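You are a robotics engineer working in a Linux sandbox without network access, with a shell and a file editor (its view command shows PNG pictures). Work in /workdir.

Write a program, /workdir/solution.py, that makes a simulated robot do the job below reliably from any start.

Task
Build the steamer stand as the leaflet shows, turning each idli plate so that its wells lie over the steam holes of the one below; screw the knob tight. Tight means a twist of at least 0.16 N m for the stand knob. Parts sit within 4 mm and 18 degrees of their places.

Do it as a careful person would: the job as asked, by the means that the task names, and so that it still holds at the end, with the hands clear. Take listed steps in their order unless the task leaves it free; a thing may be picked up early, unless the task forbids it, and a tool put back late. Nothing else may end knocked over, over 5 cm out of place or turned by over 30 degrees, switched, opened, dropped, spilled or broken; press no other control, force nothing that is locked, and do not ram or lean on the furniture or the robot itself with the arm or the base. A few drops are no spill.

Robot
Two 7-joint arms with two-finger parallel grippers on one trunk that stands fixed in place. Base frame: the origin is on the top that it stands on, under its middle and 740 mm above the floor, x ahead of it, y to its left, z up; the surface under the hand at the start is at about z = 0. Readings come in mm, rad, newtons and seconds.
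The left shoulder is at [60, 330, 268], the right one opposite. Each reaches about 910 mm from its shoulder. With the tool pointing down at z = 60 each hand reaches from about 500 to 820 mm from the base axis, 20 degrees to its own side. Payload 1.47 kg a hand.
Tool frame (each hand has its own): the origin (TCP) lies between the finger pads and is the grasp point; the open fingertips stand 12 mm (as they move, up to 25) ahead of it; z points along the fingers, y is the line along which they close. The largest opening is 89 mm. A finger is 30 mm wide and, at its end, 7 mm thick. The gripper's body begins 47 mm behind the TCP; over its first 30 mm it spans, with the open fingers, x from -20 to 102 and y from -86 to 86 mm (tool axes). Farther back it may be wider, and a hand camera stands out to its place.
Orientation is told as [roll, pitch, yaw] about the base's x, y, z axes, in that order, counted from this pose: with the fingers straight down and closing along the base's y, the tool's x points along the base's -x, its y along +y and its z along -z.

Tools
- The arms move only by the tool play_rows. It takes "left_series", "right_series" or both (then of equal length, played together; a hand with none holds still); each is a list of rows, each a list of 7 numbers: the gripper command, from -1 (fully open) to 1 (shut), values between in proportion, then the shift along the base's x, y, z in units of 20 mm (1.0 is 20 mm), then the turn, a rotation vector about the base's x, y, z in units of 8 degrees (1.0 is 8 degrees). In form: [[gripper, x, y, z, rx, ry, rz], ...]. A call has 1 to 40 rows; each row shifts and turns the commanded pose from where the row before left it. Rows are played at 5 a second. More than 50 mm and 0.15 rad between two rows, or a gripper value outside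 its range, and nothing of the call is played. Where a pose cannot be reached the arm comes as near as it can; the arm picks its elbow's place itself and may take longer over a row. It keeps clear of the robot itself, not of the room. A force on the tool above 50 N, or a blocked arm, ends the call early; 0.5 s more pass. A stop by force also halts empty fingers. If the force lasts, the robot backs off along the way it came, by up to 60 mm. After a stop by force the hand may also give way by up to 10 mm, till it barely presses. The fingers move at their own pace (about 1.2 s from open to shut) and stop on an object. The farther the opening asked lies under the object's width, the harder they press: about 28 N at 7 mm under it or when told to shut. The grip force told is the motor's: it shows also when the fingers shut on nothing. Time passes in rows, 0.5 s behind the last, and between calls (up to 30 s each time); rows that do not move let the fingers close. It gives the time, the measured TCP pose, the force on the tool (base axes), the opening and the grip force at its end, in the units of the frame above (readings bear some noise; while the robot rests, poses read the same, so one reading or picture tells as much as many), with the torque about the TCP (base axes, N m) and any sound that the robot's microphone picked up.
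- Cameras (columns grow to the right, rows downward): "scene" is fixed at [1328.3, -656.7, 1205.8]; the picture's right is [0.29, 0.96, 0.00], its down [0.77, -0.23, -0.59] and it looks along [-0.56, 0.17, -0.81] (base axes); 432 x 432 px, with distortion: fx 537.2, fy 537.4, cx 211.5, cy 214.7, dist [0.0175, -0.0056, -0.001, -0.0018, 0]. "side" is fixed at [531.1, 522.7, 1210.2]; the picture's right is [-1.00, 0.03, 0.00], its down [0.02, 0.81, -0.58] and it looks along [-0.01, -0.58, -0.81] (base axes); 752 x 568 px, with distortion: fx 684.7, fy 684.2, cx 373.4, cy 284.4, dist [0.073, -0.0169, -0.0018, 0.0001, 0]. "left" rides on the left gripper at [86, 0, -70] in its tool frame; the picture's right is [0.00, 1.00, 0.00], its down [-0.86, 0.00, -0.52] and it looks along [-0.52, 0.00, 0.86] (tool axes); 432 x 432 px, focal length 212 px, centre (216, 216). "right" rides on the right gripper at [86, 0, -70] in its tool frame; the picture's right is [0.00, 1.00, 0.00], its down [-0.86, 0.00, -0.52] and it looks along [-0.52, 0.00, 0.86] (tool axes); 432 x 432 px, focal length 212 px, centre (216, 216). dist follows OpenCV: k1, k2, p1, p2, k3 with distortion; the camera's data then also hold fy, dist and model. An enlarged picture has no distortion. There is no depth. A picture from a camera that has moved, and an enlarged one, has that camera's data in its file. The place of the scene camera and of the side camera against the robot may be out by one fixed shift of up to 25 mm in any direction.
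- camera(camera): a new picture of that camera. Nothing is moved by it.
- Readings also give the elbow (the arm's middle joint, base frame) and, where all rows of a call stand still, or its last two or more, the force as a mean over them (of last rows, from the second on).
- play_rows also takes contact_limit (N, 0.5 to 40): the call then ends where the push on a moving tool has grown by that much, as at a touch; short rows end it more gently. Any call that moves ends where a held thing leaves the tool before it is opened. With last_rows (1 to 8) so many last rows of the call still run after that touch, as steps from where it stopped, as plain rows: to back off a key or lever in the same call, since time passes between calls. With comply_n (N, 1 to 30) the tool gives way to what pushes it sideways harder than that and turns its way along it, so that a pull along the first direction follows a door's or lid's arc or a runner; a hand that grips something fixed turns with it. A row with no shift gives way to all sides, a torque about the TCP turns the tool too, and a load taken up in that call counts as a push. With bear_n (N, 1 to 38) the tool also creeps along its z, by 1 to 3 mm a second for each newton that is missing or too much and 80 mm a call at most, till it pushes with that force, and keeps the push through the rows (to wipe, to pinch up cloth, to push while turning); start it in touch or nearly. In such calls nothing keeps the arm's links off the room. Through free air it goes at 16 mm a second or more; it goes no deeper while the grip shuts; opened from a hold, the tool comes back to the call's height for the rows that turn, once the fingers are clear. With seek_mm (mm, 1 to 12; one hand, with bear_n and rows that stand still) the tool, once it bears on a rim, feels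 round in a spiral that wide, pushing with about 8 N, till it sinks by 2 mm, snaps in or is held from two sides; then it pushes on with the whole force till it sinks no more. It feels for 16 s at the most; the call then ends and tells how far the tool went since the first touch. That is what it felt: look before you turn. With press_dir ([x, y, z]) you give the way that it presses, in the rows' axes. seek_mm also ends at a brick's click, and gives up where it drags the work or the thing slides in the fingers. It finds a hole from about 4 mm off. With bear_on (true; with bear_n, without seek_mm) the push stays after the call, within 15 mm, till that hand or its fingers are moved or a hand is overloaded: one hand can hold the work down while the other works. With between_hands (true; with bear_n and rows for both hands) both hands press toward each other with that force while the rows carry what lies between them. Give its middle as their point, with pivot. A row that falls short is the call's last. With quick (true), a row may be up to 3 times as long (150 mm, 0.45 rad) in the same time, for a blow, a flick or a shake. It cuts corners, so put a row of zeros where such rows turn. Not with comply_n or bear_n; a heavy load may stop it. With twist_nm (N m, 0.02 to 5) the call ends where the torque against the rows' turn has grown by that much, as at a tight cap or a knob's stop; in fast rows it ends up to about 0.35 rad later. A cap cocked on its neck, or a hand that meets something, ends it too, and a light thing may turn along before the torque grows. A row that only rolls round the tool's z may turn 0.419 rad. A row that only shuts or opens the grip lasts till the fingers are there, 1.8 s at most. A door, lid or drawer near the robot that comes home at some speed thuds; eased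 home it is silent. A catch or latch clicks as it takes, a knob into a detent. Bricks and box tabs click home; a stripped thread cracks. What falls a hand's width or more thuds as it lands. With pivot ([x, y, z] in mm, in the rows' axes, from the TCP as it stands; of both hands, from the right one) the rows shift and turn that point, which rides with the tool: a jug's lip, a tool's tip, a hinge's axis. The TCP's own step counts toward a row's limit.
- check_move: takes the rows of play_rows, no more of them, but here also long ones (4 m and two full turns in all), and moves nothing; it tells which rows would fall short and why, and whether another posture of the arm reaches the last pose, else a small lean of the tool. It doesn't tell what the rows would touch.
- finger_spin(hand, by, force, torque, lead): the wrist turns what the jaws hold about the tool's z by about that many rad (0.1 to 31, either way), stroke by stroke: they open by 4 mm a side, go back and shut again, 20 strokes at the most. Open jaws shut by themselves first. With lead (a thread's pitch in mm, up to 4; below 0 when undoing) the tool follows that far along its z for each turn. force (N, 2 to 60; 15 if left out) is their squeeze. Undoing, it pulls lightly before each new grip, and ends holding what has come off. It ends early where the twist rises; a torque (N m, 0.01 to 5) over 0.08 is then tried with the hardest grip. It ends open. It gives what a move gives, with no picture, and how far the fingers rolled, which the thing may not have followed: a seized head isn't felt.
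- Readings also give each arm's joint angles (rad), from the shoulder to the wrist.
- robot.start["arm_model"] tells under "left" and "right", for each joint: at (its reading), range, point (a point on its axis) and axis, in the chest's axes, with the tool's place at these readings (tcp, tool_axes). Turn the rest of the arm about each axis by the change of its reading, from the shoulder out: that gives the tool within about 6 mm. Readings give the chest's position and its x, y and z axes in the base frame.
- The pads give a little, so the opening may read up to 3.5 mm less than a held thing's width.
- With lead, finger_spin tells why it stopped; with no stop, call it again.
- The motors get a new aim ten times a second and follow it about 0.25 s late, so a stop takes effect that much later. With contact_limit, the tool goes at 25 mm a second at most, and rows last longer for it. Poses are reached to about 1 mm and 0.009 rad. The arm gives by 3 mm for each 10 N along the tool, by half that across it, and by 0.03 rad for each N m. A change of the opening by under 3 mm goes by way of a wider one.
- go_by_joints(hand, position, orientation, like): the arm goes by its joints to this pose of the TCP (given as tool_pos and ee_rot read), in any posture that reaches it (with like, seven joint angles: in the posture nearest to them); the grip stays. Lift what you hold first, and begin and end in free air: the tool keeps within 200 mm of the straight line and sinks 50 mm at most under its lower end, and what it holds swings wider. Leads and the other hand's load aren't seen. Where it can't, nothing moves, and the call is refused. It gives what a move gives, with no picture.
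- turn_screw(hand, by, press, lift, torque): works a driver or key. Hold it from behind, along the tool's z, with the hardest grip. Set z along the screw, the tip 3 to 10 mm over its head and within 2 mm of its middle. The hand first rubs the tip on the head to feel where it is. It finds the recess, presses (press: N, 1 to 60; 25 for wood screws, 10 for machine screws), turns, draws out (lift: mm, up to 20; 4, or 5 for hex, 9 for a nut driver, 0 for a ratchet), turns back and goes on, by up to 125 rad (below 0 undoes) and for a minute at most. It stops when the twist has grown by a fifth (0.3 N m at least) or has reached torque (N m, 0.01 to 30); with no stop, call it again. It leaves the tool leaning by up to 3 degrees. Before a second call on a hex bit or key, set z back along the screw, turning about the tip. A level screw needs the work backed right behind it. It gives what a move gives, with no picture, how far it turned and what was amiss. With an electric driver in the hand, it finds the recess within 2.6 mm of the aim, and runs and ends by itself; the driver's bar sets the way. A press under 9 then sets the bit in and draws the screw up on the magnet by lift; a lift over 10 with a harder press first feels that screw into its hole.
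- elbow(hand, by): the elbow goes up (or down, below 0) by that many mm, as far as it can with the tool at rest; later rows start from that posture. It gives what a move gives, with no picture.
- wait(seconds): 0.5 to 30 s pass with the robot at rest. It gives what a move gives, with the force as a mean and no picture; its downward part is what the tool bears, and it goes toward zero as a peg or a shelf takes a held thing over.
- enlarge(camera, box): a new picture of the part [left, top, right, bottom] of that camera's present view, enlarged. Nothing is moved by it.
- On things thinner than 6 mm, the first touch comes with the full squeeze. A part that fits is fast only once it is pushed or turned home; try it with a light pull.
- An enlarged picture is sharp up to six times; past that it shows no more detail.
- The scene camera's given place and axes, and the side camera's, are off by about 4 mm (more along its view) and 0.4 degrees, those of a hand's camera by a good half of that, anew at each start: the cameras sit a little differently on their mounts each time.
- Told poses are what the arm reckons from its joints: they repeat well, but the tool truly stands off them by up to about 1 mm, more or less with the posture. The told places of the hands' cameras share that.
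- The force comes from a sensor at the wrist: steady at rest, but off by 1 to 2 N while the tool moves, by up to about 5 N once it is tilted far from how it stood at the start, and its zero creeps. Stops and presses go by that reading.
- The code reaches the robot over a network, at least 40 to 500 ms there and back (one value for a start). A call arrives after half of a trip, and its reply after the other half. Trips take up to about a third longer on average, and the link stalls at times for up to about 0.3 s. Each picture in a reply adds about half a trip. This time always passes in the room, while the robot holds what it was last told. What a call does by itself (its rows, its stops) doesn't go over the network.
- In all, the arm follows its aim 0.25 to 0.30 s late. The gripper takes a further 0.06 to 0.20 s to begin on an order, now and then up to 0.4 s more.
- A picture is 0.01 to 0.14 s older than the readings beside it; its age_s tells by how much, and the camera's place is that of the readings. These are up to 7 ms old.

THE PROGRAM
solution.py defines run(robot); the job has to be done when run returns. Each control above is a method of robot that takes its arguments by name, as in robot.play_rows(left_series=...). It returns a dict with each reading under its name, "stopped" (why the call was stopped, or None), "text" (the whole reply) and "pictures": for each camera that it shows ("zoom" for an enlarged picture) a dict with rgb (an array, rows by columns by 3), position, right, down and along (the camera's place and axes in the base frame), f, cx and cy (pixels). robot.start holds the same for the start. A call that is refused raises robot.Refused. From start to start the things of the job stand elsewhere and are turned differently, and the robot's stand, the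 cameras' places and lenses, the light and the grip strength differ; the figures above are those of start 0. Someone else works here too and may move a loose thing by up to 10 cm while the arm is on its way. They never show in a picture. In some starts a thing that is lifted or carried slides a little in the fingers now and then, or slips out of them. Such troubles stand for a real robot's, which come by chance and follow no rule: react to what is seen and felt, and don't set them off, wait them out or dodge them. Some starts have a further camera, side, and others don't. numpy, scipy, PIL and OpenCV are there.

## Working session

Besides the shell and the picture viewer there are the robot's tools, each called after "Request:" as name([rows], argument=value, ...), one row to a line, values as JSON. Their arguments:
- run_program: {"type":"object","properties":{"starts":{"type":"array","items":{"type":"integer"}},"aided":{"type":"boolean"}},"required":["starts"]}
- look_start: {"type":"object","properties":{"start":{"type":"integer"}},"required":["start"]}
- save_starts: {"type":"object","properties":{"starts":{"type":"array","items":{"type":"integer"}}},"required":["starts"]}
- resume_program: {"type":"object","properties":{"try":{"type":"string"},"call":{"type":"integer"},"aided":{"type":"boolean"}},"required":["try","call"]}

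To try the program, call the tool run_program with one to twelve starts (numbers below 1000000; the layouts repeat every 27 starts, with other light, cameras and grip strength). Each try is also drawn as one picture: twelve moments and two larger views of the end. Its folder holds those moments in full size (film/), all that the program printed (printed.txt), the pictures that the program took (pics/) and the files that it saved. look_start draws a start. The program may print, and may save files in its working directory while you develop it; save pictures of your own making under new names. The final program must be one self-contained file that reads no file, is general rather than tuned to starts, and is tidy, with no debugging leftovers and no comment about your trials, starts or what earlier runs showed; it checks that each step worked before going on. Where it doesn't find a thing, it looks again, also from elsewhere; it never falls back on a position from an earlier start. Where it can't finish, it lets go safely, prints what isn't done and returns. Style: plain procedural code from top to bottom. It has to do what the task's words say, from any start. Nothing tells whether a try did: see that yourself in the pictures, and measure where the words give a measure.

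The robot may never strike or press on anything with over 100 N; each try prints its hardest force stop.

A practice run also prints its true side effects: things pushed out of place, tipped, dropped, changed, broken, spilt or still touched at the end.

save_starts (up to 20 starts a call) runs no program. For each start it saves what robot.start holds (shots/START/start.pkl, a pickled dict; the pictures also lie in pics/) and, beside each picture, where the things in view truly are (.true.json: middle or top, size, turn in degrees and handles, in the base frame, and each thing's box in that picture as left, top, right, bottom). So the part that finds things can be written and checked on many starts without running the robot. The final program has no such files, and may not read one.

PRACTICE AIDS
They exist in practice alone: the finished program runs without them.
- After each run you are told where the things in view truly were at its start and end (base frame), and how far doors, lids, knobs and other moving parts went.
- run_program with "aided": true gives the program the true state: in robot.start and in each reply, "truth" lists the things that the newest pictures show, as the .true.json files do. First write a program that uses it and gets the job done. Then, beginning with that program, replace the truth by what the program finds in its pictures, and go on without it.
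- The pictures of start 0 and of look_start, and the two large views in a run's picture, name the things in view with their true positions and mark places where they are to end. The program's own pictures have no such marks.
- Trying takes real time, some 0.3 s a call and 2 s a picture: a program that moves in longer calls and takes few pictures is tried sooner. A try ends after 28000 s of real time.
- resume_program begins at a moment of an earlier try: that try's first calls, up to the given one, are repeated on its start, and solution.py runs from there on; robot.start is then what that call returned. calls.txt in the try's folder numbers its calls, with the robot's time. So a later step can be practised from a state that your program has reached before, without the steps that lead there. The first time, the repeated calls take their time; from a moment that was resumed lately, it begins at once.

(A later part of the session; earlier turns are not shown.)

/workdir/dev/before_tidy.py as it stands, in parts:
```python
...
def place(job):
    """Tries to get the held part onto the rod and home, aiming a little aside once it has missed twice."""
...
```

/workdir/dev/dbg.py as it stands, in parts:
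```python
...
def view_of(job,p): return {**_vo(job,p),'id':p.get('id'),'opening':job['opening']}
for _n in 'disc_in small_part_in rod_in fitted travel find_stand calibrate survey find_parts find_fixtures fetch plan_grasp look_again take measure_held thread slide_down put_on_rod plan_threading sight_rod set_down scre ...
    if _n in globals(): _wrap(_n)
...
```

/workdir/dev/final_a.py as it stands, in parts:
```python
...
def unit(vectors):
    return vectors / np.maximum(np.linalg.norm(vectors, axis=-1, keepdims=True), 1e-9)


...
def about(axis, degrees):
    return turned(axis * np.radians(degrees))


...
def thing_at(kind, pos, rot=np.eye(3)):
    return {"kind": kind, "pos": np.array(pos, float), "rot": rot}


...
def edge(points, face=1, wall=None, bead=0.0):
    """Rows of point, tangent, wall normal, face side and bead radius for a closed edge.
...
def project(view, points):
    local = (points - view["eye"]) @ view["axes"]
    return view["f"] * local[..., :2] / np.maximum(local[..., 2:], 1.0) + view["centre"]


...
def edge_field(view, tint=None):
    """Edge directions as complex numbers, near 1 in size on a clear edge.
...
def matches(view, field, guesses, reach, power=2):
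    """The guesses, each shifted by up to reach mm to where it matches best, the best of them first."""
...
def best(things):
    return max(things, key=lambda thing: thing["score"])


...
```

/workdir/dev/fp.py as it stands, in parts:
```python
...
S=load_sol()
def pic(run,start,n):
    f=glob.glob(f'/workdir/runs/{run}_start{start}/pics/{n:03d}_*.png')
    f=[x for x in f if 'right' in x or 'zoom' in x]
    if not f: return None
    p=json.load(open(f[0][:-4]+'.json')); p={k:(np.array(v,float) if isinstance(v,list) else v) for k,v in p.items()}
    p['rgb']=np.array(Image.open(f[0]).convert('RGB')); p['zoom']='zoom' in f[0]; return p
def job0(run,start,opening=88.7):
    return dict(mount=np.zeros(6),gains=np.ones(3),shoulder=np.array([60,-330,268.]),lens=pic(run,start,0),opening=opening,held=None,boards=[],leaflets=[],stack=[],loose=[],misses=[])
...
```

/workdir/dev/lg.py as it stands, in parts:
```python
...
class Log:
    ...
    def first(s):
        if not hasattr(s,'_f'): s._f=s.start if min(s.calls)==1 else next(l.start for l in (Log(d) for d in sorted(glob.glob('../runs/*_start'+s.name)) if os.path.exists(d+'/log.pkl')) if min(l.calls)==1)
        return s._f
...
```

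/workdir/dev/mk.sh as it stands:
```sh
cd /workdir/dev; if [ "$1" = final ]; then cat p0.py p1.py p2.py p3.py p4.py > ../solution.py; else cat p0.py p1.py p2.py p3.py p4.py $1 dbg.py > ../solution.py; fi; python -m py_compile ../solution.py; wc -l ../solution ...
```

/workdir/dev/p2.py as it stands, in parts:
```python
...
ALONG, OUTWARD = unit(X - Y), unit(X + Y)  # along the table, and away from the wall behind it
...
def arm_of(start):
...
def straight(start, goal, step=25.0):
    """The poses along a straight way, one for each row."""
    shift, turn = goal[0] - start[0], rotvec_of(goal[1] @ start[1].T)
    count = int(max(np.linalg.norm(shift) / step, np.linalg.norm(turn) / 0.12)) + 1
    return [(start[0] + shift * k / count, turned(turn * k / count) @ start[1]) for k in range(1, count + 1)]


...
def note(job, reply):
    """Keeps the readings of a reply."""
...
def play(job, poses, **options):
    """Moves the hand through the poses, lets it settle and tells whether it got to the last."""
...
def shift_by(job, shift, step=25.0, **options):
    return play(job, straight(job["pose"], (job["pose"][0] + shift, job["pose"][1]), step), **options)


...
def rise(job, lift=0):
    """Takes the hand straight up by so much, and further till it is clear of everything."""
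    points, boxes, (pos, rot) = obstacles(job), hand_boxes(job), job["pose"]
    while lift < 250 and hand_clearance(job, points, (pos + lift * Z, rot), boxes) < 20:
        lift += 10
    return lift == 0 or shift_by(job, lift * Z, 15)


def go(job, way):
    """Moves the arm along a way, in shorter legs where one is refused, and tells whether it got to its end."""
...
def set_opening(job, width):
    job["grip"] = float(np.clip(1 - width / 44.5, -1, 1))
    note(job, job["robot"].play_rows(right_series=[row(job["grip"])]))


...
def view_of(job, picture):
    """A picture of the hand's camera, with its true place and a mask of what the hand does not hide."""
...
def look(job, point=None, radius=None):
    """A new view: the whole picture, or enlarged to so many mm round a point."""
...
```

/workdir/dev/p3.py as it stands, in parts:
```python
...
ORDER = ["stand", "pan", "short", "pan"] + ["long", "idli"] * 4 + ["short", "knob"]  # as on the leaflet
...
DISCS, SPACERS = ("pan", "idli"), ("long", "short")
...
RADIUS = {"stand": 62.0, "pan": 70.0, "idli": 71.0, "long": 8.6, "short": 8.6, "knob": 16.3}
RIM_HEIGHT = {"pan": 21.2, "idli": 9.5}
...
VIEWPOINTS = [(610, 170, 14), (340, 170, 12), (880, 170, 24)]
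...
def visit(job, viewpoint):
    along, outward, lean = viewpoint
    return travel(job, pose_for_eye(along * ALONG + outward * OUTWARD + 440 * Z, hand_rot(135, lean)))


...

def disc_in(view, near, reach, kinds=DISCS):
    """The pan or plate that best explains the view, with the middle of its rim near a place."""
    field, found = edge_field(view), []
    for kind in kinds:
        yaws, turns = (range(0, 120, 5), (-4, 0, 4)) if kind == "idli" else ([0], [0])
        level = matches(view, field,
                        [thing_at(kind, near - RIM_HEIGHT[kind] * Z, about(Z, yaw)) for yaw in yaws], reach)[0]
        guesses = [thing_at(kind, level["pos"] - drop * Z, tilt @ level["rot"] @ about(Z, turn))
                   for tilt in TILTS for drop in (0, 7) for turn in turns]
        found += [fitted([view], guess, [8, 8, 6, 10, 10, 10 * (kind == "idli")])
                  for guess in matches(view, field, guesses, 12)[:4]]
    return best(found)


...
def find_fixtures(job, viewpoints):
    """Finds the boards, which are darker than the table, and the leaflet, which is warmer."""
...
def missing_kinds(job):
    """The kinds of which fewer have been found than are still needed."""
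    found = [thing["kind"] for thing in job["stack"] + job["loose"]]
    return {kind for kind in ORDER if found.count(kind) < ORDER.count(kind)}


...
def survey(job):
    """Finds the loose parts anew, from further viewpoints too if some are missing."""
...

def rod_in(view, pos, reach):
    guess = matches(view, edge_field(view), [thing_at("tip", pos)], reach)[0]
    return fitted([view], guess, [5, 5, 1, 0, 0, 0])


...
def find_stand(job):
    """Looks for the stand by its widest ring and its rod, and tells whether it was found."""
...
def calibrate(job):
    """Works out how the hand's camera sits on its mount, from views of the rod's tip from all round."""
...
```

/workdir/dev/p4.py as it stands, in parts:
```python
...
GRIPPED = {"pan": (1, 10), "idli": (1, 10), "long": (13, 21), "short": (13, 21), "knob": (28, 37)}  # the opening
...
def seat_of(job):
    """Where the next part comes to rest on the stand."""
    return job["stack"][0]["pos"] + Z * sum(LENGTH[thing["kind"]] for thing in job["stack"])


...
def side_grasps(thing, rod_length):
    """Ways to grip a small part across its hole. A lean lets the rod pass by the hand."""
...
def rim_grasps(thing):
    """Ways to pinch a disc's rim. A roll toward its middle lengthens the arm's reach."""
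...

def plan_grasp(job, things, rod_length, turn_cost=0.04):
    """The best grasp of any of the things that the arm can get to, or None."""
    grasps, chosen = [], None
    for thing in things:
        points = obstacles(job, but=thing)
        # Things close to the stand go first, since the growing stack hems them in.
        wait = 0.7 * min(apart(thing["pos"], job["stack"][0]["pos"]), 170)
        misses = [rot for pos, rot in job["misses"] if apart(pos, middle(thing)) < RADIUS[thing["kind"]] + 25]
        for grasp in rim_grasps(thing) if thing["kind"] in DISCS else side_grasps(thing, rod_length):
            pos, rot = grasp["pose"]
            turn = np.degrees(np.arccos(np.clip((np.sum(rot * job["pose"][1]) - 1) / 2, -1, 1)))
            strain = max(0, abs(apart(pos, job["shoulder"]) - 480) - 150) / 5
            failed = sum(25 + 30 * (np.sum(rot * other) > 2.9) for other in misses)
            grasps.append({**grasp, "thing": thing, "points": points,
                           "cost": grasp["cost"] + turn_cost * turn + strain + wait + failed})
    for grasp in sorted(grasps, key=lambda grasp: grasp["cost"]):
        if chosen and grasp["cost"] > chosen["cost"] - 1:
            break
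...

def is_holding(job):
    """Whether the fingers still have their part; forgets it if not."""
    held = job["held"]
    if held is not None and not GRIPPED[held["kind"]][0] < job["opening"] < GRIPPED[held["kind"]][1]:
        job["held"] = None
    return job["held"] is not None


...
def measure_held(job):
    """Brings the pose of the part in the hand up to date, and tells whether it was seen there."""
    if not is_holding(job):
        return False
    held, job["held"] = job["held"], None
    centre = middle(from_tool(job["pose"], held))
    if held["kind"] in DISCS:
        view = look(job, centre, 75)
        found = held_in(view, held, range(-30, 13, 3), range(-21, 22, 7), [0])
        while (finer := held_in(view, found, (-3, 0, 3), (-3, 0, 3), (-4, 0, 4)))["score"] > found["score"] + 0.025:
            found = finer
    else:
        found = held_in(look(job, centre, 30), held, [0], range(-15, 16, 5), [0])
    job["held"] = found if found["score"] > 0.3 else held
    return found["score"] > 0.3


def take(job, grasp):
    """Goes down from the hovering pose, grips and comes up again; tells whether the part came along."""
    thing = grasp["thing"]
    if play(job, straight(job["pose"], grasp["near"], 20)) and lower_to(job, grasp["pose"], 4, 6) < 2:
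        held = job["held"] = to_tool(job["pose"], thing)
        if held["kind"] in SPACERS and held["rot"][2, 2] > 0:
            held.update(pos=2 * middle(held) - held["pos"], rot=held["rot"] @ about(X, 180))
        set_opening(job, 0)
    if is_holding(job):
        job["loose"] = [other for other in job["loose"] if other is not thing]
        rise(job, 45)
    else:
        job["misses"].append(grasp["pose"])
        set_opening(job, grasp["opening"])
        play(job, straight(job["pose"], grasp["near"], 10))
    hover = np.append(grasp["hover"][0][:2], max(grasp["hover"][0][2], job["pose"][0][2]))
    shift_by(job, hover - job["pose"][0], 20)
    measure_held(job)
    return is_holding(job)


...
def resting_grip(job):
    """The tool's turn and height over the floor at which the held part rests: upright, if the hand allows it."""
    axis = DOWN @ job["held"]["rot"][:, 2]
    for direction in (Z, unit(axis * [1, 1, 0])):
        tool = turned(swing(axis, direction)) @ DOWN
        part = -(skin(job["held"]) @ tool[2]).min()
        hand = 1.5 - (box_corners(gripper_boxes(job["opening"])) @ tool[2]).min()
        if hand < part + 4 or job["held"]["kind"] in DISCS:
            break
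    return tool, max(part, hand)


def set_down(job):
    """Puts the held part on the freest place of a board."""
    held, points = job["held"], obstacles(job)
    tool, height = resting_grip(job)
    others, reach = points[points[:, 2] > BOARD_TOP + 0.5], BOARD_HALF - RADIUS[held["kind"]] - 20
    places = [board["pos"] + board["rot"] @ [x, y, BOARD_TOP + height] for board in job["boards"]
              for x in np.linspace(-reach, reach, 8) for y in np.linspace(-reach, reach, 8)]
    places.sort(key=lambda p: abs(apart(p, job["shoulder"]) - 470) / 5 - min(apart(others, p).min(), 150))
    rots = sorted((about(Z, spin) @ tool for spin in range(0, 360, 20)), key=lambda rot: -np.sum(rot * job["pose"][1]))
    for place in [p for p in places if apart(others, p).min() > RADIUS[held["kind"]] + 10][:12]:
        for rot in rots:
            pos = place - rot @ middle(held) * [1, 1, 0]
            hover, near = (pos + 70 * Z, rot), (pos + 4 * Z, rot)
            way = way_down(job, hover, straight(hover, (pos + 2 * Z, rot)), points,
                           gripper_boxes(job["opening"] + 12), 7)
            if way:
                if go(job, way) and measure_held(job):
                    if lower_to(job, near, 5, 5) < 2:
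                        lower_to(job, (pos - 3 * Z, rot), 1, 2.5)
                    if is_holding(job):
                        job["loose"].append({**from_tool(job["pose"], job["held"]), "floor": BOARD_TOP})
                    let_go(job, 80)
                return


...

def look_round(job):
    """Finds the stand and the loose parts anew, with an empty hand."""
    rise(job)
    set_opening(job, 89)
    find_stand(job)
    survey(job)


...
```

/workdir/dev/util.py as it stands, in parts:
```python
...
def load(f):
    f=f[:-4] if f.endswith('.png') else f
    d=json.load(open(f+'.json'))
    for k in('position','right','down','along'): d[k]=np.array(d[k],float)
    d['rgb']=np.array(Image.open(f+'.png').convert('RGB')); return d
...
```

View /tmp/s60.png

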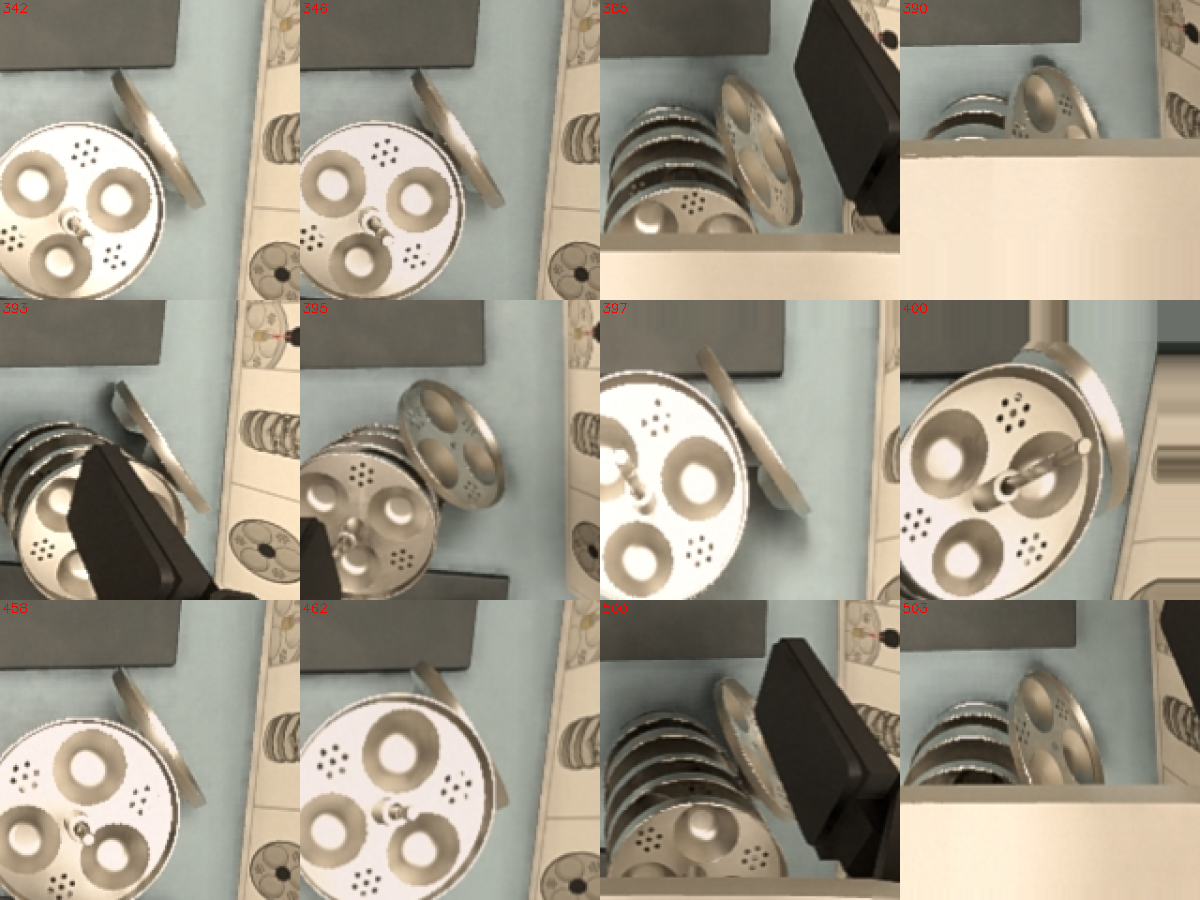

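```bash
cd /workdir/dev && cat res.py; echo ------; cat rs.py; echo ------; cat lg.py; echo -----; cat tr.py; echo ----; wc -l p?.py; grep -n "^# ----" p?.py
```

```text
# res.py RUN START CALL [body.py]: writes rs.py, a run() that goes on from the job state logged at that call
from lg import *
import base64,zlib
L=logs(int(sys.argv[1]),[int(sys.argv[2])])[0]; n=int(sys.argv[3]); j=L.job([e for e in L.log if 'job' in e and e['n']==n][0]); j['lens']={**{k:j['lens'][k] for k in('f','cx','cy')},'rgb':[0]*432}
body=open(sys.argv[4]).read() if sys.argv[4:] else '''    for kind in ORDER[len(job["stack"]):]:
        if not add_part(job, kind):
            return print("not done", kind)
'''
open('rs.py','w').write(f'''
def run(robot):
    import pickle,base64,zlib
    job=pickle.loads(zlib.decompress(base64.b64decode({base64.b64encode(zlib.compress(pickle.dumps(j)))!r}))); job["robot"]=robot; _ST["n"]={n}; _ST["job"]=job
'''+body)
------

def run(robot):
    import pickle,base64,zlib
    job=pickle.loads(zlib.decompress(base64.b64decode(b'eJztWHlYE9cWDxAWRXmC4oIURdAHKGCrtlIJdwTrxgOBWgtukJBAAiEJmQSBokEBWZqnVsYlKta94F7FisAwoyCoiCK4vGoVFwRZBIEqVCq8yWSGTyhgfN/3/uud78tw7jnDPb/f+Z2ZOxPP3JZtwSDHWsROqR8hlotkiHK0SB4hiXEKDBZLeU4RcqFMwJZK2TGIcliglBcsFsEyqTxYhqQjSn0yElEairiakHTEk5GEeOhwkGTED7Hz1PE0SEL4+kp9rixGwlNfohsyG0lN0Xj1lDquiLe39+JuYpA/ngwZwkn1mO7iVSOsVFSB7zdmvmvPfQIy5h/fMPJtO5jkZ25cemglMGYd/N5rngDUvHz7bnjCdAwhLlMyQ6UCCbIAy56U6JNmCimZfJ6Qi3grDThitpQLI6sQOzVMZrhAxCVyJ2cRpZ5EDCN8Jt9QnTl/CJ23HmGYpnqMRfQetm3yhqHAndm2j6JX4/9JcfmnyC8NJVfUk4pl/V3rqbeRvHrhtYBbplOm1oBKw6Jn+MhaLCPBf9m4RVfRCo0NrlN+a3aDIoh7Ei0qB0Uju4tZlrGxq71aLqDd5GgG5Gr6sLoiCF9XaQAHs4VsKcEn36Q3o3yzv/LpYZSAfBlwekYdQDYSUXKCBP54viX/k4FRP4mdUxLGSYJsfzd7+vkhBW5g09zhoB9OoubbDoZYYPY80rLpOXBGbVVXvWoxC8NWP+/huaijxgZiym/yYMH2yIYTLJew1ALh3d0sbofXligXFG1/DzF/Kt+RP93DqOHZJpX9aDp9ntJIyGOHCHkydUlJMEpDagYZDFR+eQMP4coguwkFbsvurcXdu08ZLnTmsD4MKnX+8HGb9OvA9QM56IHWZ9i3G7bWSX2y0SsaG6RQ/ucT0yccs7nMSh0m9LFoOYQWZrSME/9WjHb0A6q6Pkn6KuUlBYqt1BeKxTCPQETUWcYODqfkSoBT24RiB4NmbpSXva9cAYXoZ/+5IgfGLQKNjEdY/oJ9GJqm/V8BxqDjw371ShplER3FFg2a7Q+i18XDihWQdeG5JAyDcavI3MSismnQh7NttDqeWU0QuQIPqTq38bTblIJ/RAXUy8AX45lXuftGgk5e7s6xhP/XFaVLZgo3YdedeLbFdTJsJsTd7yXcBHLGTnJ/19W7EGar7fK2Lqx9vzkIyvli6eBqqtp09Ib1PQX02r7c3vRHGH9ss2b4mX3uWoCgKfv0YPEjB6/IOd7do1ZwdoWzgk5Jxzx4G5lH+690ur4NnJrFovwoZaPvU06DSNjD+DbtSE2vDg8ftBnuvOLCFxWQIGHeaFEhjBu1L7/6tHuhFul/UdPeohbz8imzmlS2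wzFulZkrx9QRXGO8CeUsMgEPTn+9eBfhvzB+nJNoaiKmkErDfuqahmX5SR6KpyYCndH6brv6NEOKb+PYSQd6pa9kCsWi0EFLYPl4deTKKgW0lNOSUVsM4/HygnNnWH4fUQJm4L3Olfdg1sWLSzfk781EH05rUds9FH9/2f7p2yIcTReRfpZjGWmz+ivBL8l3HLkze+uIKeAKBYNi8J20KjCiVAFdE4dnjsmEcf4069ZL+/y1wHB/8r6thkUN4A03vD33RhX2nUvHncrQZGyetWjIsptV4OcRlWg04Xfe4stycnADNeMajYPuJQAm8+RNndpo7MWnkltRferQNStg5I2c6l4yyhgs/TOq9cnuTxXQJSC2VubBODui9k/z4QEfUYJf6784lG4sZXWpPjP50vgs+q3zErXdU4LSSFtcpDyLtiWQftbCZNLutwR76j7nvDvfuwtODpb+udr7eMo1BeRZ52vy1VEYX2seU2Z1PFCL9BMrVgV3czaDlJvfODR1NWNH0o7Ll7+TYYxcrs1h4g7zQ+Sc+Iq4zaDydLZN1PMEzNjZId7CJBHUfPnkU/8gGfYGObpufR/2DQ06bLpv1WrPfjG30K+gUgHt8QgY97QExtf8WqKf7xj0Eexv29bRWFzvy1Jd3TdhdSuGHpmR1ETYPezLlTUnZLevoFl5pJ/VtIW0+2W/2sXOJN6xVnv2dXb4LYpAFVBTwPZn4y/C+LN4S3/f8GAt0kftz0tOMhsBJO/YXF//CLuzTo+532o+FrtbkKqqfwR8b5e1fUf4F6933P2JUTw2y8s5bEhdJJh/y23zm/xY4BMknof1Yd/cq+3xGu4L7dl/YiIWKosUkM2P2zzvZsP4hKjO+rentEmfZm9Ew0OV0Hkpa/sZ69OxeqmonV6L2u5h38LraJ1PRA7aISP9rDHepN0v+75M/4tJPh+hfZQ9b4fwggIqNI7lrDsF40MsLjl5/h6iRfor6p5aMoamA69zdqEiQvvKzlu2txkxIMXOyxQhtO/vUt1lbJQOQj2q07qrl2Lm5x2CJhp9DQxbD5YgY2PAv6Hc2ff6sO9zyVc+vaI3+3GDpe+XsN99W6EC0rNKr1WdhXHF3jv6ClboR7CfYYrvdl82FoXlrvsLs5PR0VFxaruH3eLEJfcPl29Ht0aRflacxu6X/app+hMFtX1u/uEiMeejtm3sQyssv7ERaIEh5LVOzu8EhRWjAkLOPwoDuzOz8vfkr2VRNkb7FxQchPfiB1Ho+G9m7nPXoVaeM6Oi0YMsnX4wyIMOTLx7tqZnm20QIYBhnnqTTWxFBwaReczJcczcaAhZelMShHtA/jsqVFbWizUgBoGwQ9DpkViYC47hL6vNK5uxrPlxts7ewUC+PT+ptaIZm3pjfTbnUi6Wp7u6BC+KBSMC+cee7InB7N07fnxQysdmRk3hlnU3k3tcHltpRGzZ5EIuTzrIy5ymct5QiHrsleGkiUsgzeujRLP/HgRq2XX1UEDkOR/GybNrxAeh1sPla8e7qRvl8fGhp0pBUPv9yJioWVhQyYWVf5wsBf8aUfHK1K0ZLJlpWGlRJADsNOvDXhwfMDL8SkJkOh806x5JeE1DVRqEiQUiWX8vrYaaPGe3VnhxRvhfAI2+OVZJDT9je4omnpbyf8YiajuzWioY0J/ErxcnCCt8bbdy86UWkDo36Hn5JEOc5MFQLOGJBMTWawG0cJgaYJlSjy2NUL9pKXXZ/b3vqpedTiz76Iprq6HeLeAW4585q6wKDMVu39yddhdruzJhmGv7G5AzJ/z8Kn4xSBA5C5R324B1vRsjy8tIQ7+BUBAh6B+Vp+5GcgFJYd7KojUHDHHqDNlufcEbVdqFZQtPOJst7wZ9/Zp6vwCc/XdnNkcbQX39pYvT/cpfdmBbT6rizg7/q1+TmGRAuskCE4llDiSsgeZ3qYgRwIdmqMfXUo2QhPGaeXsRROosW4qTNpsSnHADpDZV1jLNfEvcgPPk+WqiZv191PyTKEro7GieNnD6DuJ5NWf9jc6b5VhZq5nd4sdNPS+FdbpfsTwlD4FqyOu1qwxw0DnfL2uudSMIFZd+ErbrJ/Du6AGPrcnNoCjLt3WpyWVsMtjyErJoAvrrvuo+anMBi3R5KKkruY3B3ufWjFflguhNpo1Zlc3AYxu3rexzByAWV1s4ZM0A9XVJN54S9tBoi4fdVD8o9WTBkgF6nsAylqaCLgFpDwmnqJCJxcIBv+BMT+l5WGDsz76Zrk6BOvfYNDWOHpYN6tToedqmr9dISbZGAA8gJaYnM1mdsXu83l+Ix+i/eulowLdyb7z/+f95xNMFH9PwR3mIvaTv/4+nhAHuLHLek6fyxal4jBYMHbgzIxedfNlV6/woIWG0sMrjg3eemC3DaYHRcZQA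seXHxyvT9vtCVDxGC7Nn/TuTqz55EQxpi5sSbI+AHXxWfVZw7zucFjIdSAkds2rLmqIKXwJR8RjdAHScefG7URmRYm3XZ1CN0dMoViFwKvMSB6Ibho6jGgrr4t1mntiZAFHxgG40Gk/0KcEWj4MirdenGhCjG/J8fEJo8rU4nG5MOo5qXIw3ruDu6e4FEBXf09B03M7DjM3dqxO0XT+eavSexi8HJYzbe2UQfQOgA6kbBGYcGhsZey0RouIx+sZBx82vXBwTd7bsA1+zGAzya5aSKeSJYPK5pxNCPA3DUtW3jl1K3eBowgrXRBJWzHuWnjSUo95DeDL+Pv4+/j7+XwdPLnf6L4gyidI='))); job["robot"]=robot; _ST["n"]=478; _ST["job"]=job
    def tr():
        T=robot.camera(camera="scene")["truth"]
        return ' '.join(f"{t['name'][-5:]} {t.get('turn',t.get('yaw'))} z{t['centre'][2]}" for t in T if t['name'] in('stand knob','steamer stand') or (t['name']=='idli plate' and t['centre'][2]>175))
    print([t for t in robot.camera(camera="scene")["truth"] if 'knob' in t['name']])
    idle = robot.wait(seconds=0.5)["right_ft_torque"][2]
    grip_knob(job); z0=job['pose'][0][2]; j0=job['joints'][6]
    for k in range(16):
        r=wind(job,4,1.5,bear_n=8)
        print('%.1f° dz%.1f'%(np.degrees(job['joints'][6]-j0),z0-job['pose'][0][2]),r['right_force'],'T%.2f'%(r['right_ft_torque'][2]-idle),job['opening'],r['right_grasp_force'],tr())
    set_opening(job,KNOB_OPENING); print(tr()); rise(job,60)
------
from tv import *
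import glob,os
exec(open('p2.py').read()+open('p3.py').read()+(open('p4.py').read() if os.path.exists('p4.py') else ''))
class Log:
    def __init__(s,d):
        s.dir=d; s.name=d.split('start')[-1]; o=pickle.load(open(d+'/log.pkl','rb')); s.log,s.start,s.end=o['log'],o['start'],o['job']
        s.calls={e['n']:e for e in s.log if e['t']=='call'}
    def fns(s,*names): return [e for e in s.log if e['t']=='fn' and e['name'] in names]
    def job(s,e):
        j=pickle.loads(pickle.dumps(e['job'] if 'job' in e else e)); st=s.first(); j.setdefault('bias',np.zeros(3)); j.setdefault('gains',np.ones(3)); j.setdefault('failed_surveys',0); j.update(arm=arm_of(st),lens=st['pictures']['right']); return j
    def first(s):
        if not hasattr(s,'_f'): s._f=s.start if min(s.calls)==1 else next(l.start for l in (Log(d) for d in sorted(glob.glob('../runs/*_start'+s.name)) if os.path.exists(d+'/log.pkl')) if min(l.calls)==1)
        return s._f
    def state(s,n): return s.job([e for e in s.log if 'job' in e and e['n']<=n][-1])
    def pic(s,n):
        p=dict(s.calls[n]['pic']); p['rgb']=cv2.imdecode(p['png'],1); return p
    def view(s,v):
        n=v if isinstance(v,int) else v['id']; j=s.state(n)
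        j['opening']=[e['out']['right_opening'] for k,e in s.calls.items() if k<=n and 'right_opening' in e['out']][-1]
        w=view_of(j,s.pic(n)); w['id']=n
        return w if isinstance(v,int) else {**w,**v}
    def truth(s,n=None):
        T={}
        for k,e in s.calls.items():
            if n is None or k==n:
                for t in e['out'].get('truth') or []: T[(t['name'],tuple(np.round(np.array(t['centre'])/8)))]=t
        return [dict(t,kind=KN[t['name']],c=np.array(t['centre'],float)) for t in T.values() if t['name'] in KN]
def logs(run,only=None): return [Log(d) for d in sorted(glob.glob(f'../runs/{run:03d}_start*'),key=lambda d:int(d.split('start')[-1])) if os.path.exists(d+'/log.pkl') and (not only or int(d.split('start')[-1]) in only)]
def label(im,t): cv2.putText(im,t,(2,11),0,.38,(255,255,0)); return im
def tilt_of(t): return float(np.degrees(np.arccos(np.clip(t['rot'][2,2],-1,1))))
-----
from lg import *
# tr.py run start from to : trace of calls
L=logs(int(sys.argv[1]),[int(sys.argv[2])])[0]; a,b=int(sys.argv[3]),int(sys.argv[4]); calls=len(sys.argv)<6
f1=lambda v:'('+','.join(f'{x:.1f}' for x in v)+')'
for e in L.log:
    if not a<=e['n']<=b: continue
    if e['t']=='fn':
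        if e['name'] in('fitted','travel','find_parts') or (e['name'] in('disc_in','small_part_in') and not calls): continue
        o=e.get('out')
        if isinstance(o,dict) and 'score' in o: o=f"{o['kind']} {f1(o['pos'])} tilt {tilt_of(o):.0f} s{o['score']:.2f}"
        elif isinstance(o,dict) and 'cost' in o: o=f"{o['thing']['kind']} {f1(o['thing']['pos'])} cost {o['cost']:.0f} open {o['opening']:.0f} lean {np.degrees(np.arccos(min(1,-o['pose'][1][2,2]))):.0f}"
        elif isinstance(o,tuple): o=str(o[0])[:40]
        elif isinstance(o,list): o=str(o[0])[:20]
        print(' ',e['n'],e['name'],str(o)[:100],f"cpu{e.get('cpu',0):.0f}" if e.get('cpu',0)>2 else '')
    elif calls:
        o=e['out']
        if 'right_tool_pos' not in o: print(e['n'],e['name']); continue
        kw={k:v for k,v in e['kw'].items() if k not in('right_series','left_series','position','like','orientation','hand','pivot')}
        h=[l for l in o['text'].split('\n') if 'heard' in l]
        print(e['n'],f"{e['clock']:.0f}s",e['name'][:4],len(e['kw'].get('right_series',[])) or '',*[f'{k[:7]}={v}' for k,v in kw.items()],f1(o['right_tool_pos']),'F'+f1(o['right_force']),*(['T',o['right_ft_torque'][2],'j7',o['right_joint angles'][6]] if 'twist_nm' in kw or o['right_opening']>40 and o['right_tool_pos'][2]<260 else []),'o',o['right_opening'],str(o['stopped'] or '')[:60],*h)
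----
   83 p0.py
  231 p1.py
  382 p2.py
  245 p3.py
  622 p4.py
 1563 total
p0.py:18:# ---------------------------------------------------------------- geometry
p1.py:2:# ---------------------------------------------------------------- what the things look like
p1.py:75:# ---------------------------------------------------------------- finding things in pictures
p2.py:2:# ---------------------------------------------------------------- the arm and the room it needs
p2.py:257:# ---------------------------------------------------------------- moving and looking
p3.py:2:# ---------------------------------------------------------------- finding the things on the table
p4.py:2:# ---------------------------------------------------------------- picking a part up
p4.py:224:# ---------------------------------------------------------------- putting a part down
p4.py:443:# ---------------------------------------------------------------- screwing the knob tight
p4.py:518:# ---------------------------------------------------------------- the job
```

```bash
cd /workdir/dev && mkdir -p v031 && cp p?.py v031/ && python - <<'E'
import re
def sub(fn,a,b):
    s=open(fn).read(); assert s.count(a)==1,(fn,a,s.count(a)); open(fn,'w').write(s.replace(a,b))
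# vision
sub('p3.py','''def disc_in(view, near, reach, kinds=DISCS):
    """The pan or plate that best explains the view, with the middle of its rim near a place."""
''','''def disc_in(view, near, reach, kinds=DISCS, slope=np.eye(3)):
    """The pan or plate that best explains the view, with the middle of its rim near a place."""
''')
sub('p3.py','''        level = matches(view, field,
                        [thing_at(kind, near - RIM_HEIGHT[kind] * Z, about(Z, yaw)) for yaw in yaws], reach)[0]
        guesses = [thing_at(kind, level["pos"] - drop * Z, tilt @ level["rot"] @ about(Z, turn))
''','''        pos = near - RIM_HEIGHT[kind] * slope[:, 2]
        rough = matches(view, field, [thing_at(kind, pos, slope @ about(Z, yaw)) for yaw in yaws], reach)[0]
        guesses = [thing_at(kind, rough["pos"] - drop * Z, tilt @ rough["rot"] @ about(Z, turn))
''')
sub('p3.py','''def rod_in(view, pos, reach):
''','''def leaning_rim(job, bearing, tilt):
    """The rim of a disc that leans on this side of the stack."""
    rot = about(Z, bearing) @ about(Y, tilt)
    top = job["stack"][0]["pos"] + about(Z, bearing) @ [78, 0, 8 - 140 * rot[2, 0]]
    return thing_at("rim", top + 70 * rot[:, 0], rot)


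def leaning_disc(job):
    """Looks all round the stack and gives the missing disc that leans on it, or None."""
    found, kinds = [], missing_kinds(job) & set(DISCS)
    for side in range(0, 360, 60):
        eye = seat_of(job) + about(Z, side) @ X * 220
        if kinds and visit(job, (eye @ ALONG, eye @ OUTWARD, 14)):
            view = look(job, leaning_rim(job, side, 55)["pos"], 135)
            guesses = [leaning_rim(job, side + turn, tilt) for turn in range(-48, 49, 6) for tilt in range(20, 86, 5)]
            found += [disc_in(view, rim["pos"], 8, kinds, rim["rot"])
                      for rim in matches(view, edge_field(view), guesses, 25)[:3]]
    return best(found) if found and best(found)["score"] > 0.48 else None


def rod_in(view, pos, reach):
''')
# grasping
sub('p4.py','''def plan_grasp(job, things, rod_length, turn_cost=0.04):
''','''def edge_grasps(thing):
    """Ways to grip a disc that stands on its edge, across its thickness."""
    normal, radius = thing["rot"][:, 2], RADIUS[thing["kind"]]
    centre = thing["pos"] + normal * RIM_HEIGHT[thing["kind"]] / 2
    for angle in range(-80, 81, 10):
        spoke = about(normal, angle) @ unit(Z - normal * normal[2])
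        for across in (normal, -normal):
            rot = np.column_stack([np.cross(spoke, across), across, -spoke])
            yield {"cost": abs(angle) / 2, "pose": (centre + spoke * (radius + 11), rot),
                   "opening": RIM_HEIGHT[thing["kind"]] + 24, "away": spoke}


def grasps_of(thing, rod_length):
    if thing["kind"] not in DISCS:
        return side_grasps(thing, rod_length)
    return edge_grasps(thing) if thing["rot"][2, 2] < 0.7 else rim_grasps(thing)


def plan_grasp(job, things, rod_length, turn_cost=0.04):
''')
sub('p4.py','''        for grasp in rim_grasps(thing) if thing["kind"] in DISCS else side_grasps(thing, rod_length):
''','''        for grasp in grasps_of(thing, rod_length):
''')
sub('p4.py','''def is_holding(job):
    """Whether the fingers still have their part; forgets it if not."""
    held = job["held"]
    if held is not None and not GRIPPED[held["kind"]][0] < job["opening"] < GRIPPED[held["kind"]][1]:
        job["held"] = None
''','''def is_edgewise(held):
    """Whether the part is a disc held across its thickness; the camera then sees only its edge."""
    return held["kind"] in DISCS and abs(held["rot"][1, 2]) > 0.99


def is_holding(job):
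    """Whether the fingers still have their part; forgets it if not."""
    if job["held"] is not None:
        narrowest, widest = (6, 26) if is_edgewise(job["held"]) else GRIPPED[job["held"]["kind"]]
        if not narrowest < job["opening"] < widest:
            job["held"] = None
''')
sub('p4.py','''    if not is_holding(job):
        return False
    held, job["held"] = job["held"], None
''','''    if not is_holding(job) or is_edgewise(job["held"]):
        return False
    held, job["held"] = job["held"], None
''')
sub('p4.py','''    thing = grasp["thing"]
    if play(job, straight(job["pose"], grasp["near"], 20))''','''    thing, hover = grasp["thing"], grasp["hover"][0]
    if play(job, straight(job["pose"], grasp["near"], 20))''')
sub('p4.py','''        rise(job, 45)
    else:
''','''        if thing["kind"] in DISCS and thing["rot"][2, 2] < 0.94:  # a leaning disc may reach under the stack's rims
            outward = 25 * unit((thing["pos"] - seat_of(job)) * [1, 1, 0])
            shift_by(job, outward + 10 * Z, 5, contact_limit=6)
            hover = hover + outward
        rise(job, 45)
    else:
''')
sub('p4.py','''    hover = np.append(grasp["hover"][0][:2], max(grasp["hover"][0][2], job["pose"][0][2]))
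    shift_by(job, hover - job["pose"][0], 20)
''','''    shift_by(job, np.append(hover[:2], max(hover[2], job["pose"][0][2])) - job["pose"][0], 20)
''')
sub('p4.py','''    for direction in (Z, unit(axis * [1, 1, 0])):
''','''    upright = unit(Z + axis / 2) if is_edgewise(job["held"]) else Z  # a finger under the rim needs room
    for direction in (upright, unit(axis * [1, 1, 0])):
''')
sub('p4.py','''                if go(job, way) and measure_held(job):
''','''                if go(job, way) and (is_edgewise(held) or measure_held(job)):
''')
sub('p4.py','''def look_round(job):
    """Finds the stand and the loose parts anew, with an empty hand."""
    rise(job)
    set_opening(job, 89)
    find_stand(job)
    survey(job)
''','''def lay_flat(job, disc):
    """Moves a disc that leans on the stack to a board, and tells whether it did."""
    job["loose"].append(disc)
    grasp = plan_grasp(job, [disc], 0)
    if grasp is None:
        return False
    set_opening(job, grasp["opening"])
    if not (go(job, grasp["way"]) and take(job, grasp)):
        return False
    set_down(job)
    return not is_holding(job)


def look_round(job):
    """Finds the stand and the loose parts anew, with an empty hand; a leaning disc is laid flat first."""
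    for _ in range(2):
        rise(job)
        set_opening(job, 89)
        find_stand(job)
        survey(job)
        disc = leaning_disc(job)
        if not (disc and lay_flat(job, disc)):
            return
''')
E
python - <<'E'
import sys; sys.path.insert(0,'/workdir/dev')
import os; os.chdir('/workdir/dev')
from fp import *
import time
job=job0('031',225); job['stack']=[S.thing_at('stand',[487,-299,0])]
for n in (395,508,385):
    v=S.view_of(job,pic('031',225,n)); 
    # digital zoom for a first check
    k=2.5; c=S.project(v,np.array([470,-394,66.])); M=np.array([[k,0,216-k*c[0]],[0,k,216-k*c[1]]])
    w={**v,'rgb':cv2.warpAffine(v['rgb'],M,(432,432),flags=cv2.INTER_CUBIC),'clear':cv2.warpAffine(v['clear'],M,(432,432),flags=0),'f':v['f']*k,'centre':M@np.append(v['centre'],1)}
    t=time.time()
    g=[S.leaning_rim(job,280+a,t_) for a in range(-48,49,6) for t_ in range(20,86,5)]
    for r in S.matches(w,S.edge_field(w),g,25)[:3]:
        d=S.disc_in(w,r['pos'],8,['idli'],r['rot']); print(n,r['pos'].round(),r['rot'][:,2].round(2),round(r['score'],2),'->',d['pos'].round(),d['rot'][:,2].round(2),round(d['score'],2))
    print(time.time()-t)
E
ls ../shots 2>/dev/null | tr '\n' ' '
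```

```text
395 [ 472. -411.   76.] [-0.13 -0.96  0.26] 0.7 -> [ 471. -399.   66.] [-0.12 -0.94  0.31] 0.6
395 [ 471. -407.   74.] [-0.13 -0.93  0.34] 0.67 -> [ 471. -399.   65.] [-0.12 -0.94  0.32] 0.6
395 [ 471. -406.   71.] [-0.13 -0.9   0.42] 0.65 -> [ 471. -399.   67.] [-0.12 -0.94  0.31] 0.6
0.9734287261962891
508 [ 471. -409.   76.] [-0.13 -0.96  0.26] 0.69 -> [ 472. -399.   66.] [-0.12 -0.94  0.32] 0.51
508 [ 471. -406.   74.] [-0.13 -0.93  0.34] 0.67 -> [ 472. -399.   65.] [-0.12 -0.94  0.33] 0.5
508 [ 472. -404.   71.] [-0.13 -0.9   0.42] 0.64 -> [ 472. -399.   67.] [-0.12 -0.94  0.31] 0.5
0.9198594093322754
0 1 10 11 12 13 14 15 16 17 18 19 2 20 21 22 23 24 25 26 27 28 29 3 30 31 32 33 34 35 36 37 38 39 4 5 6 7 8 9 sol:251: RuntimeWarning: Mean of empty slice.
numpy/_core/_methods.py:136: RuntimeWarning: invalid value encountered in divide
  ret = um.true_divide(
Traceback (most recent call last):
  File "<stdin>", line 13, in <module>
  File "sol", line 252, in matches
ValueError: cannot convert float NaN to integer
```

Request:
save_starts(starts=[225])

```text
shots/225: start.pkl, pics/000_scene.true.json, pics/000_right.true.json, pics/000_left.true.json, pics/000_side.true.json
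```

```bash
cd /workdir/dev && python - <<'E'
def sub(fn,a,b):
    s=open(fn).read(); assert s.count(a)==1,(fn,a,s.count(a)); open(fn,'w').write(s.replace(a,b))
sub('p3.py','''            found += [disc_in(view, rim["pos"], 8, kinds, rim["rot"])
                      for rim in matches(view, edge_field(view), guesses, 25)[:3]]
''','''            facing = [rim for rim in guesses if unit(view["eye"] - rim["pos"]) @ rim["rot"][:, 2] > 0.42]
            found += [disc_in(view, rim["pos"], 8, kinds, rim["rot"])
                      for rim in matches(view, edge_field(view), facing, 25)[:2]]
''')
E
cat > mkres.py <<'E'
# mkres.py START NSTACK BODY: writes rs.py, which rebuilds the job state by looking, then runs the body
import sys,pickle,base64,zlib
st=pickle.load(open(f'../shots/{sys.argv[1]}/start.pkl','rb'))
p=st['pictures']['right']; s={k:st[k] for k in('arm_model','chest position','chest axes')}; s['lens']={**{k:p[k] for k in('f','cx','cy')},'rgb':[0]*432}
open('rs.py','w').write(f'''
def run(robot):
    import pickle,base64,zlib
    st=pickle.loads(zlib.decompress(base64.b64decode({base64.b64encode(zlib.compress(pickle.dumps(s)))!r})))
    job = {{"robot": robot, "arm": arm_of(st), "lens": st["lens"], "mount": np.zeros(6), "gains": np.ones(3), "bias": np.zeros(3), "grip": -1.0, "held": None,
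           "boards": [], "leaflets": [], "loose": [], "stack": [], "misses": [], "failed_surveys": 0}}
    job["shoulder"] = job["arm"]["points"][0]; _ST["job"]=job
    note(job, robot.start); shift_by(job, Z*max(0,350-job["pose"][0][2]))
    find_fixtures(job, VIEWPOINTS[::-1])
    job["stack"]=[thing_at("stand",[2000,0,0])]
    for kind in ORDER[1:{sys.argv[2]}]: job["stack"].append(thing_at(kind,seat_of(job)))
    print(find_stand(job), calibrate(job), find_stand(job))
    for t in job["stack"]: t["pos"][:2]=job["stack"][0]["pos"][:2]
'''+open(sys.argv[3]).read())
E
cat > b3.py <<'E'
    look_round(job)
    print([(t["kind"],t["pos"].round().tolist(),round(t["rot"][2,2],2)) for t in job["loose"]])
E
sed -i "s/twist_home look_round'/twist_home look_round leaning_disc lay_flat'/" dbg.py
python mkres.py 225 9 b3.py && sh mk.sh rs.py
```

```text
1686 ../solution.py
```

Request:
resume_program(try="031_start225", call=290)

```text
start 225: the program ran to its end; ended at 511 s after 102 calls; force stops 0; side effects: none; picture: runs/034_start225/film.png
truly, at the start (base frame, mm): steamer stand middle [488.0, -297.0, 107.0], turned -153.0 degrees; dhokla pan middle [890.0, -514.0, 23.0], turned -52.0 degrees; short spacer middle [759.0, -399.0, 19.0], turned 162.0 degrees; dhokla pan middle [739.0, -663.0, 23.0], turned -75.0 degrees; long spacer middle [552.0, -192.0, 13.0], turned -65.0 degrees; idli plate middle [600.0, -502.0, 24.0], turned -173.0 degrees; long spacer middle [697.0, -168.0, 13.0], turned 153.0 degrees; idli plate middle [263.0, -196.0, 24.0], turned -52.0 degrees; long spacer middle [525.0, -81.0, 25.0], turned -43.0 degrees; idli plate middle [159.0, -53.0, 24.0], turned -138.0 degrees; long spacer middle [621.0, -163.0,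 13.0], turned 5.0 degrees; idli plate middle [375.0, 50.0, 24.0], turned 127.0 degrees; short spacer middle [649.0, -250.0, 7.0], turned 143.0 degrees; stand knob middle [740.0, -219.0, 13.0], turned 27.0 degrees; steamer stand leaflet middle [323.0, -556.0, 133.0], turned 139.0 degrees; plate board middle [314.0, -78.0, 6.0], turned 130.0 degrees
truly, at the end (base frame, mm): steamer stand middle [487.0, -299.0, 107.0], turned -154.0 degrees; dhokla pan middle [488.0, -300.0, 61.0], turned -57.0 degrees; short spacer middle [759.0, -399.0, 19.0], turned 162.0 degrees; dhokla pan middle [487.0, -300.0, 25.0], turned -75.0 degrees; idli plate middle [488.0, -299.0, 98.0], turned -179.0 degrees; long spacer middle [697.0, -168.0, 13.0], turned 153.0 degrees; idli plate middle [263.0, -196.0, 24.0], turned -52.0 degrees; long spacer middle [488.0, -299.0, 142.0], turned -40.0 degrees; idli plate middle [470.0, -394.0, 66.0], turned -178.0 degrees; idli plate middle [487.0, -300.0, 126.0], turned 125.0 degrees; stand knob middle [740.0, -219.0, 13.0], turned 27.0 degrees; steamer stand leaflet middle [323.0, -556.0, 133.0], turned 139.0 degrees; pan board middle [728.0, -464.0, 6.0], turned 136.0 degrees
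True True True
[('long', [698.0, -169.0, 0.0], np.float64(1.0)), ('knob', [741.0, -219.0, -0.0], np.float64(1.0)), ('idli', [263.0, -196.0, 24.0], np.float64(1.0)), ('short', [759.0, -401.0, 12.0], np.float64(1.0)), ('idli', [469.0, -396.0, 64.0], np.float64(0.31))]
33survey 102lay_fl
clock 510.5 calls 102 cpu 24
```

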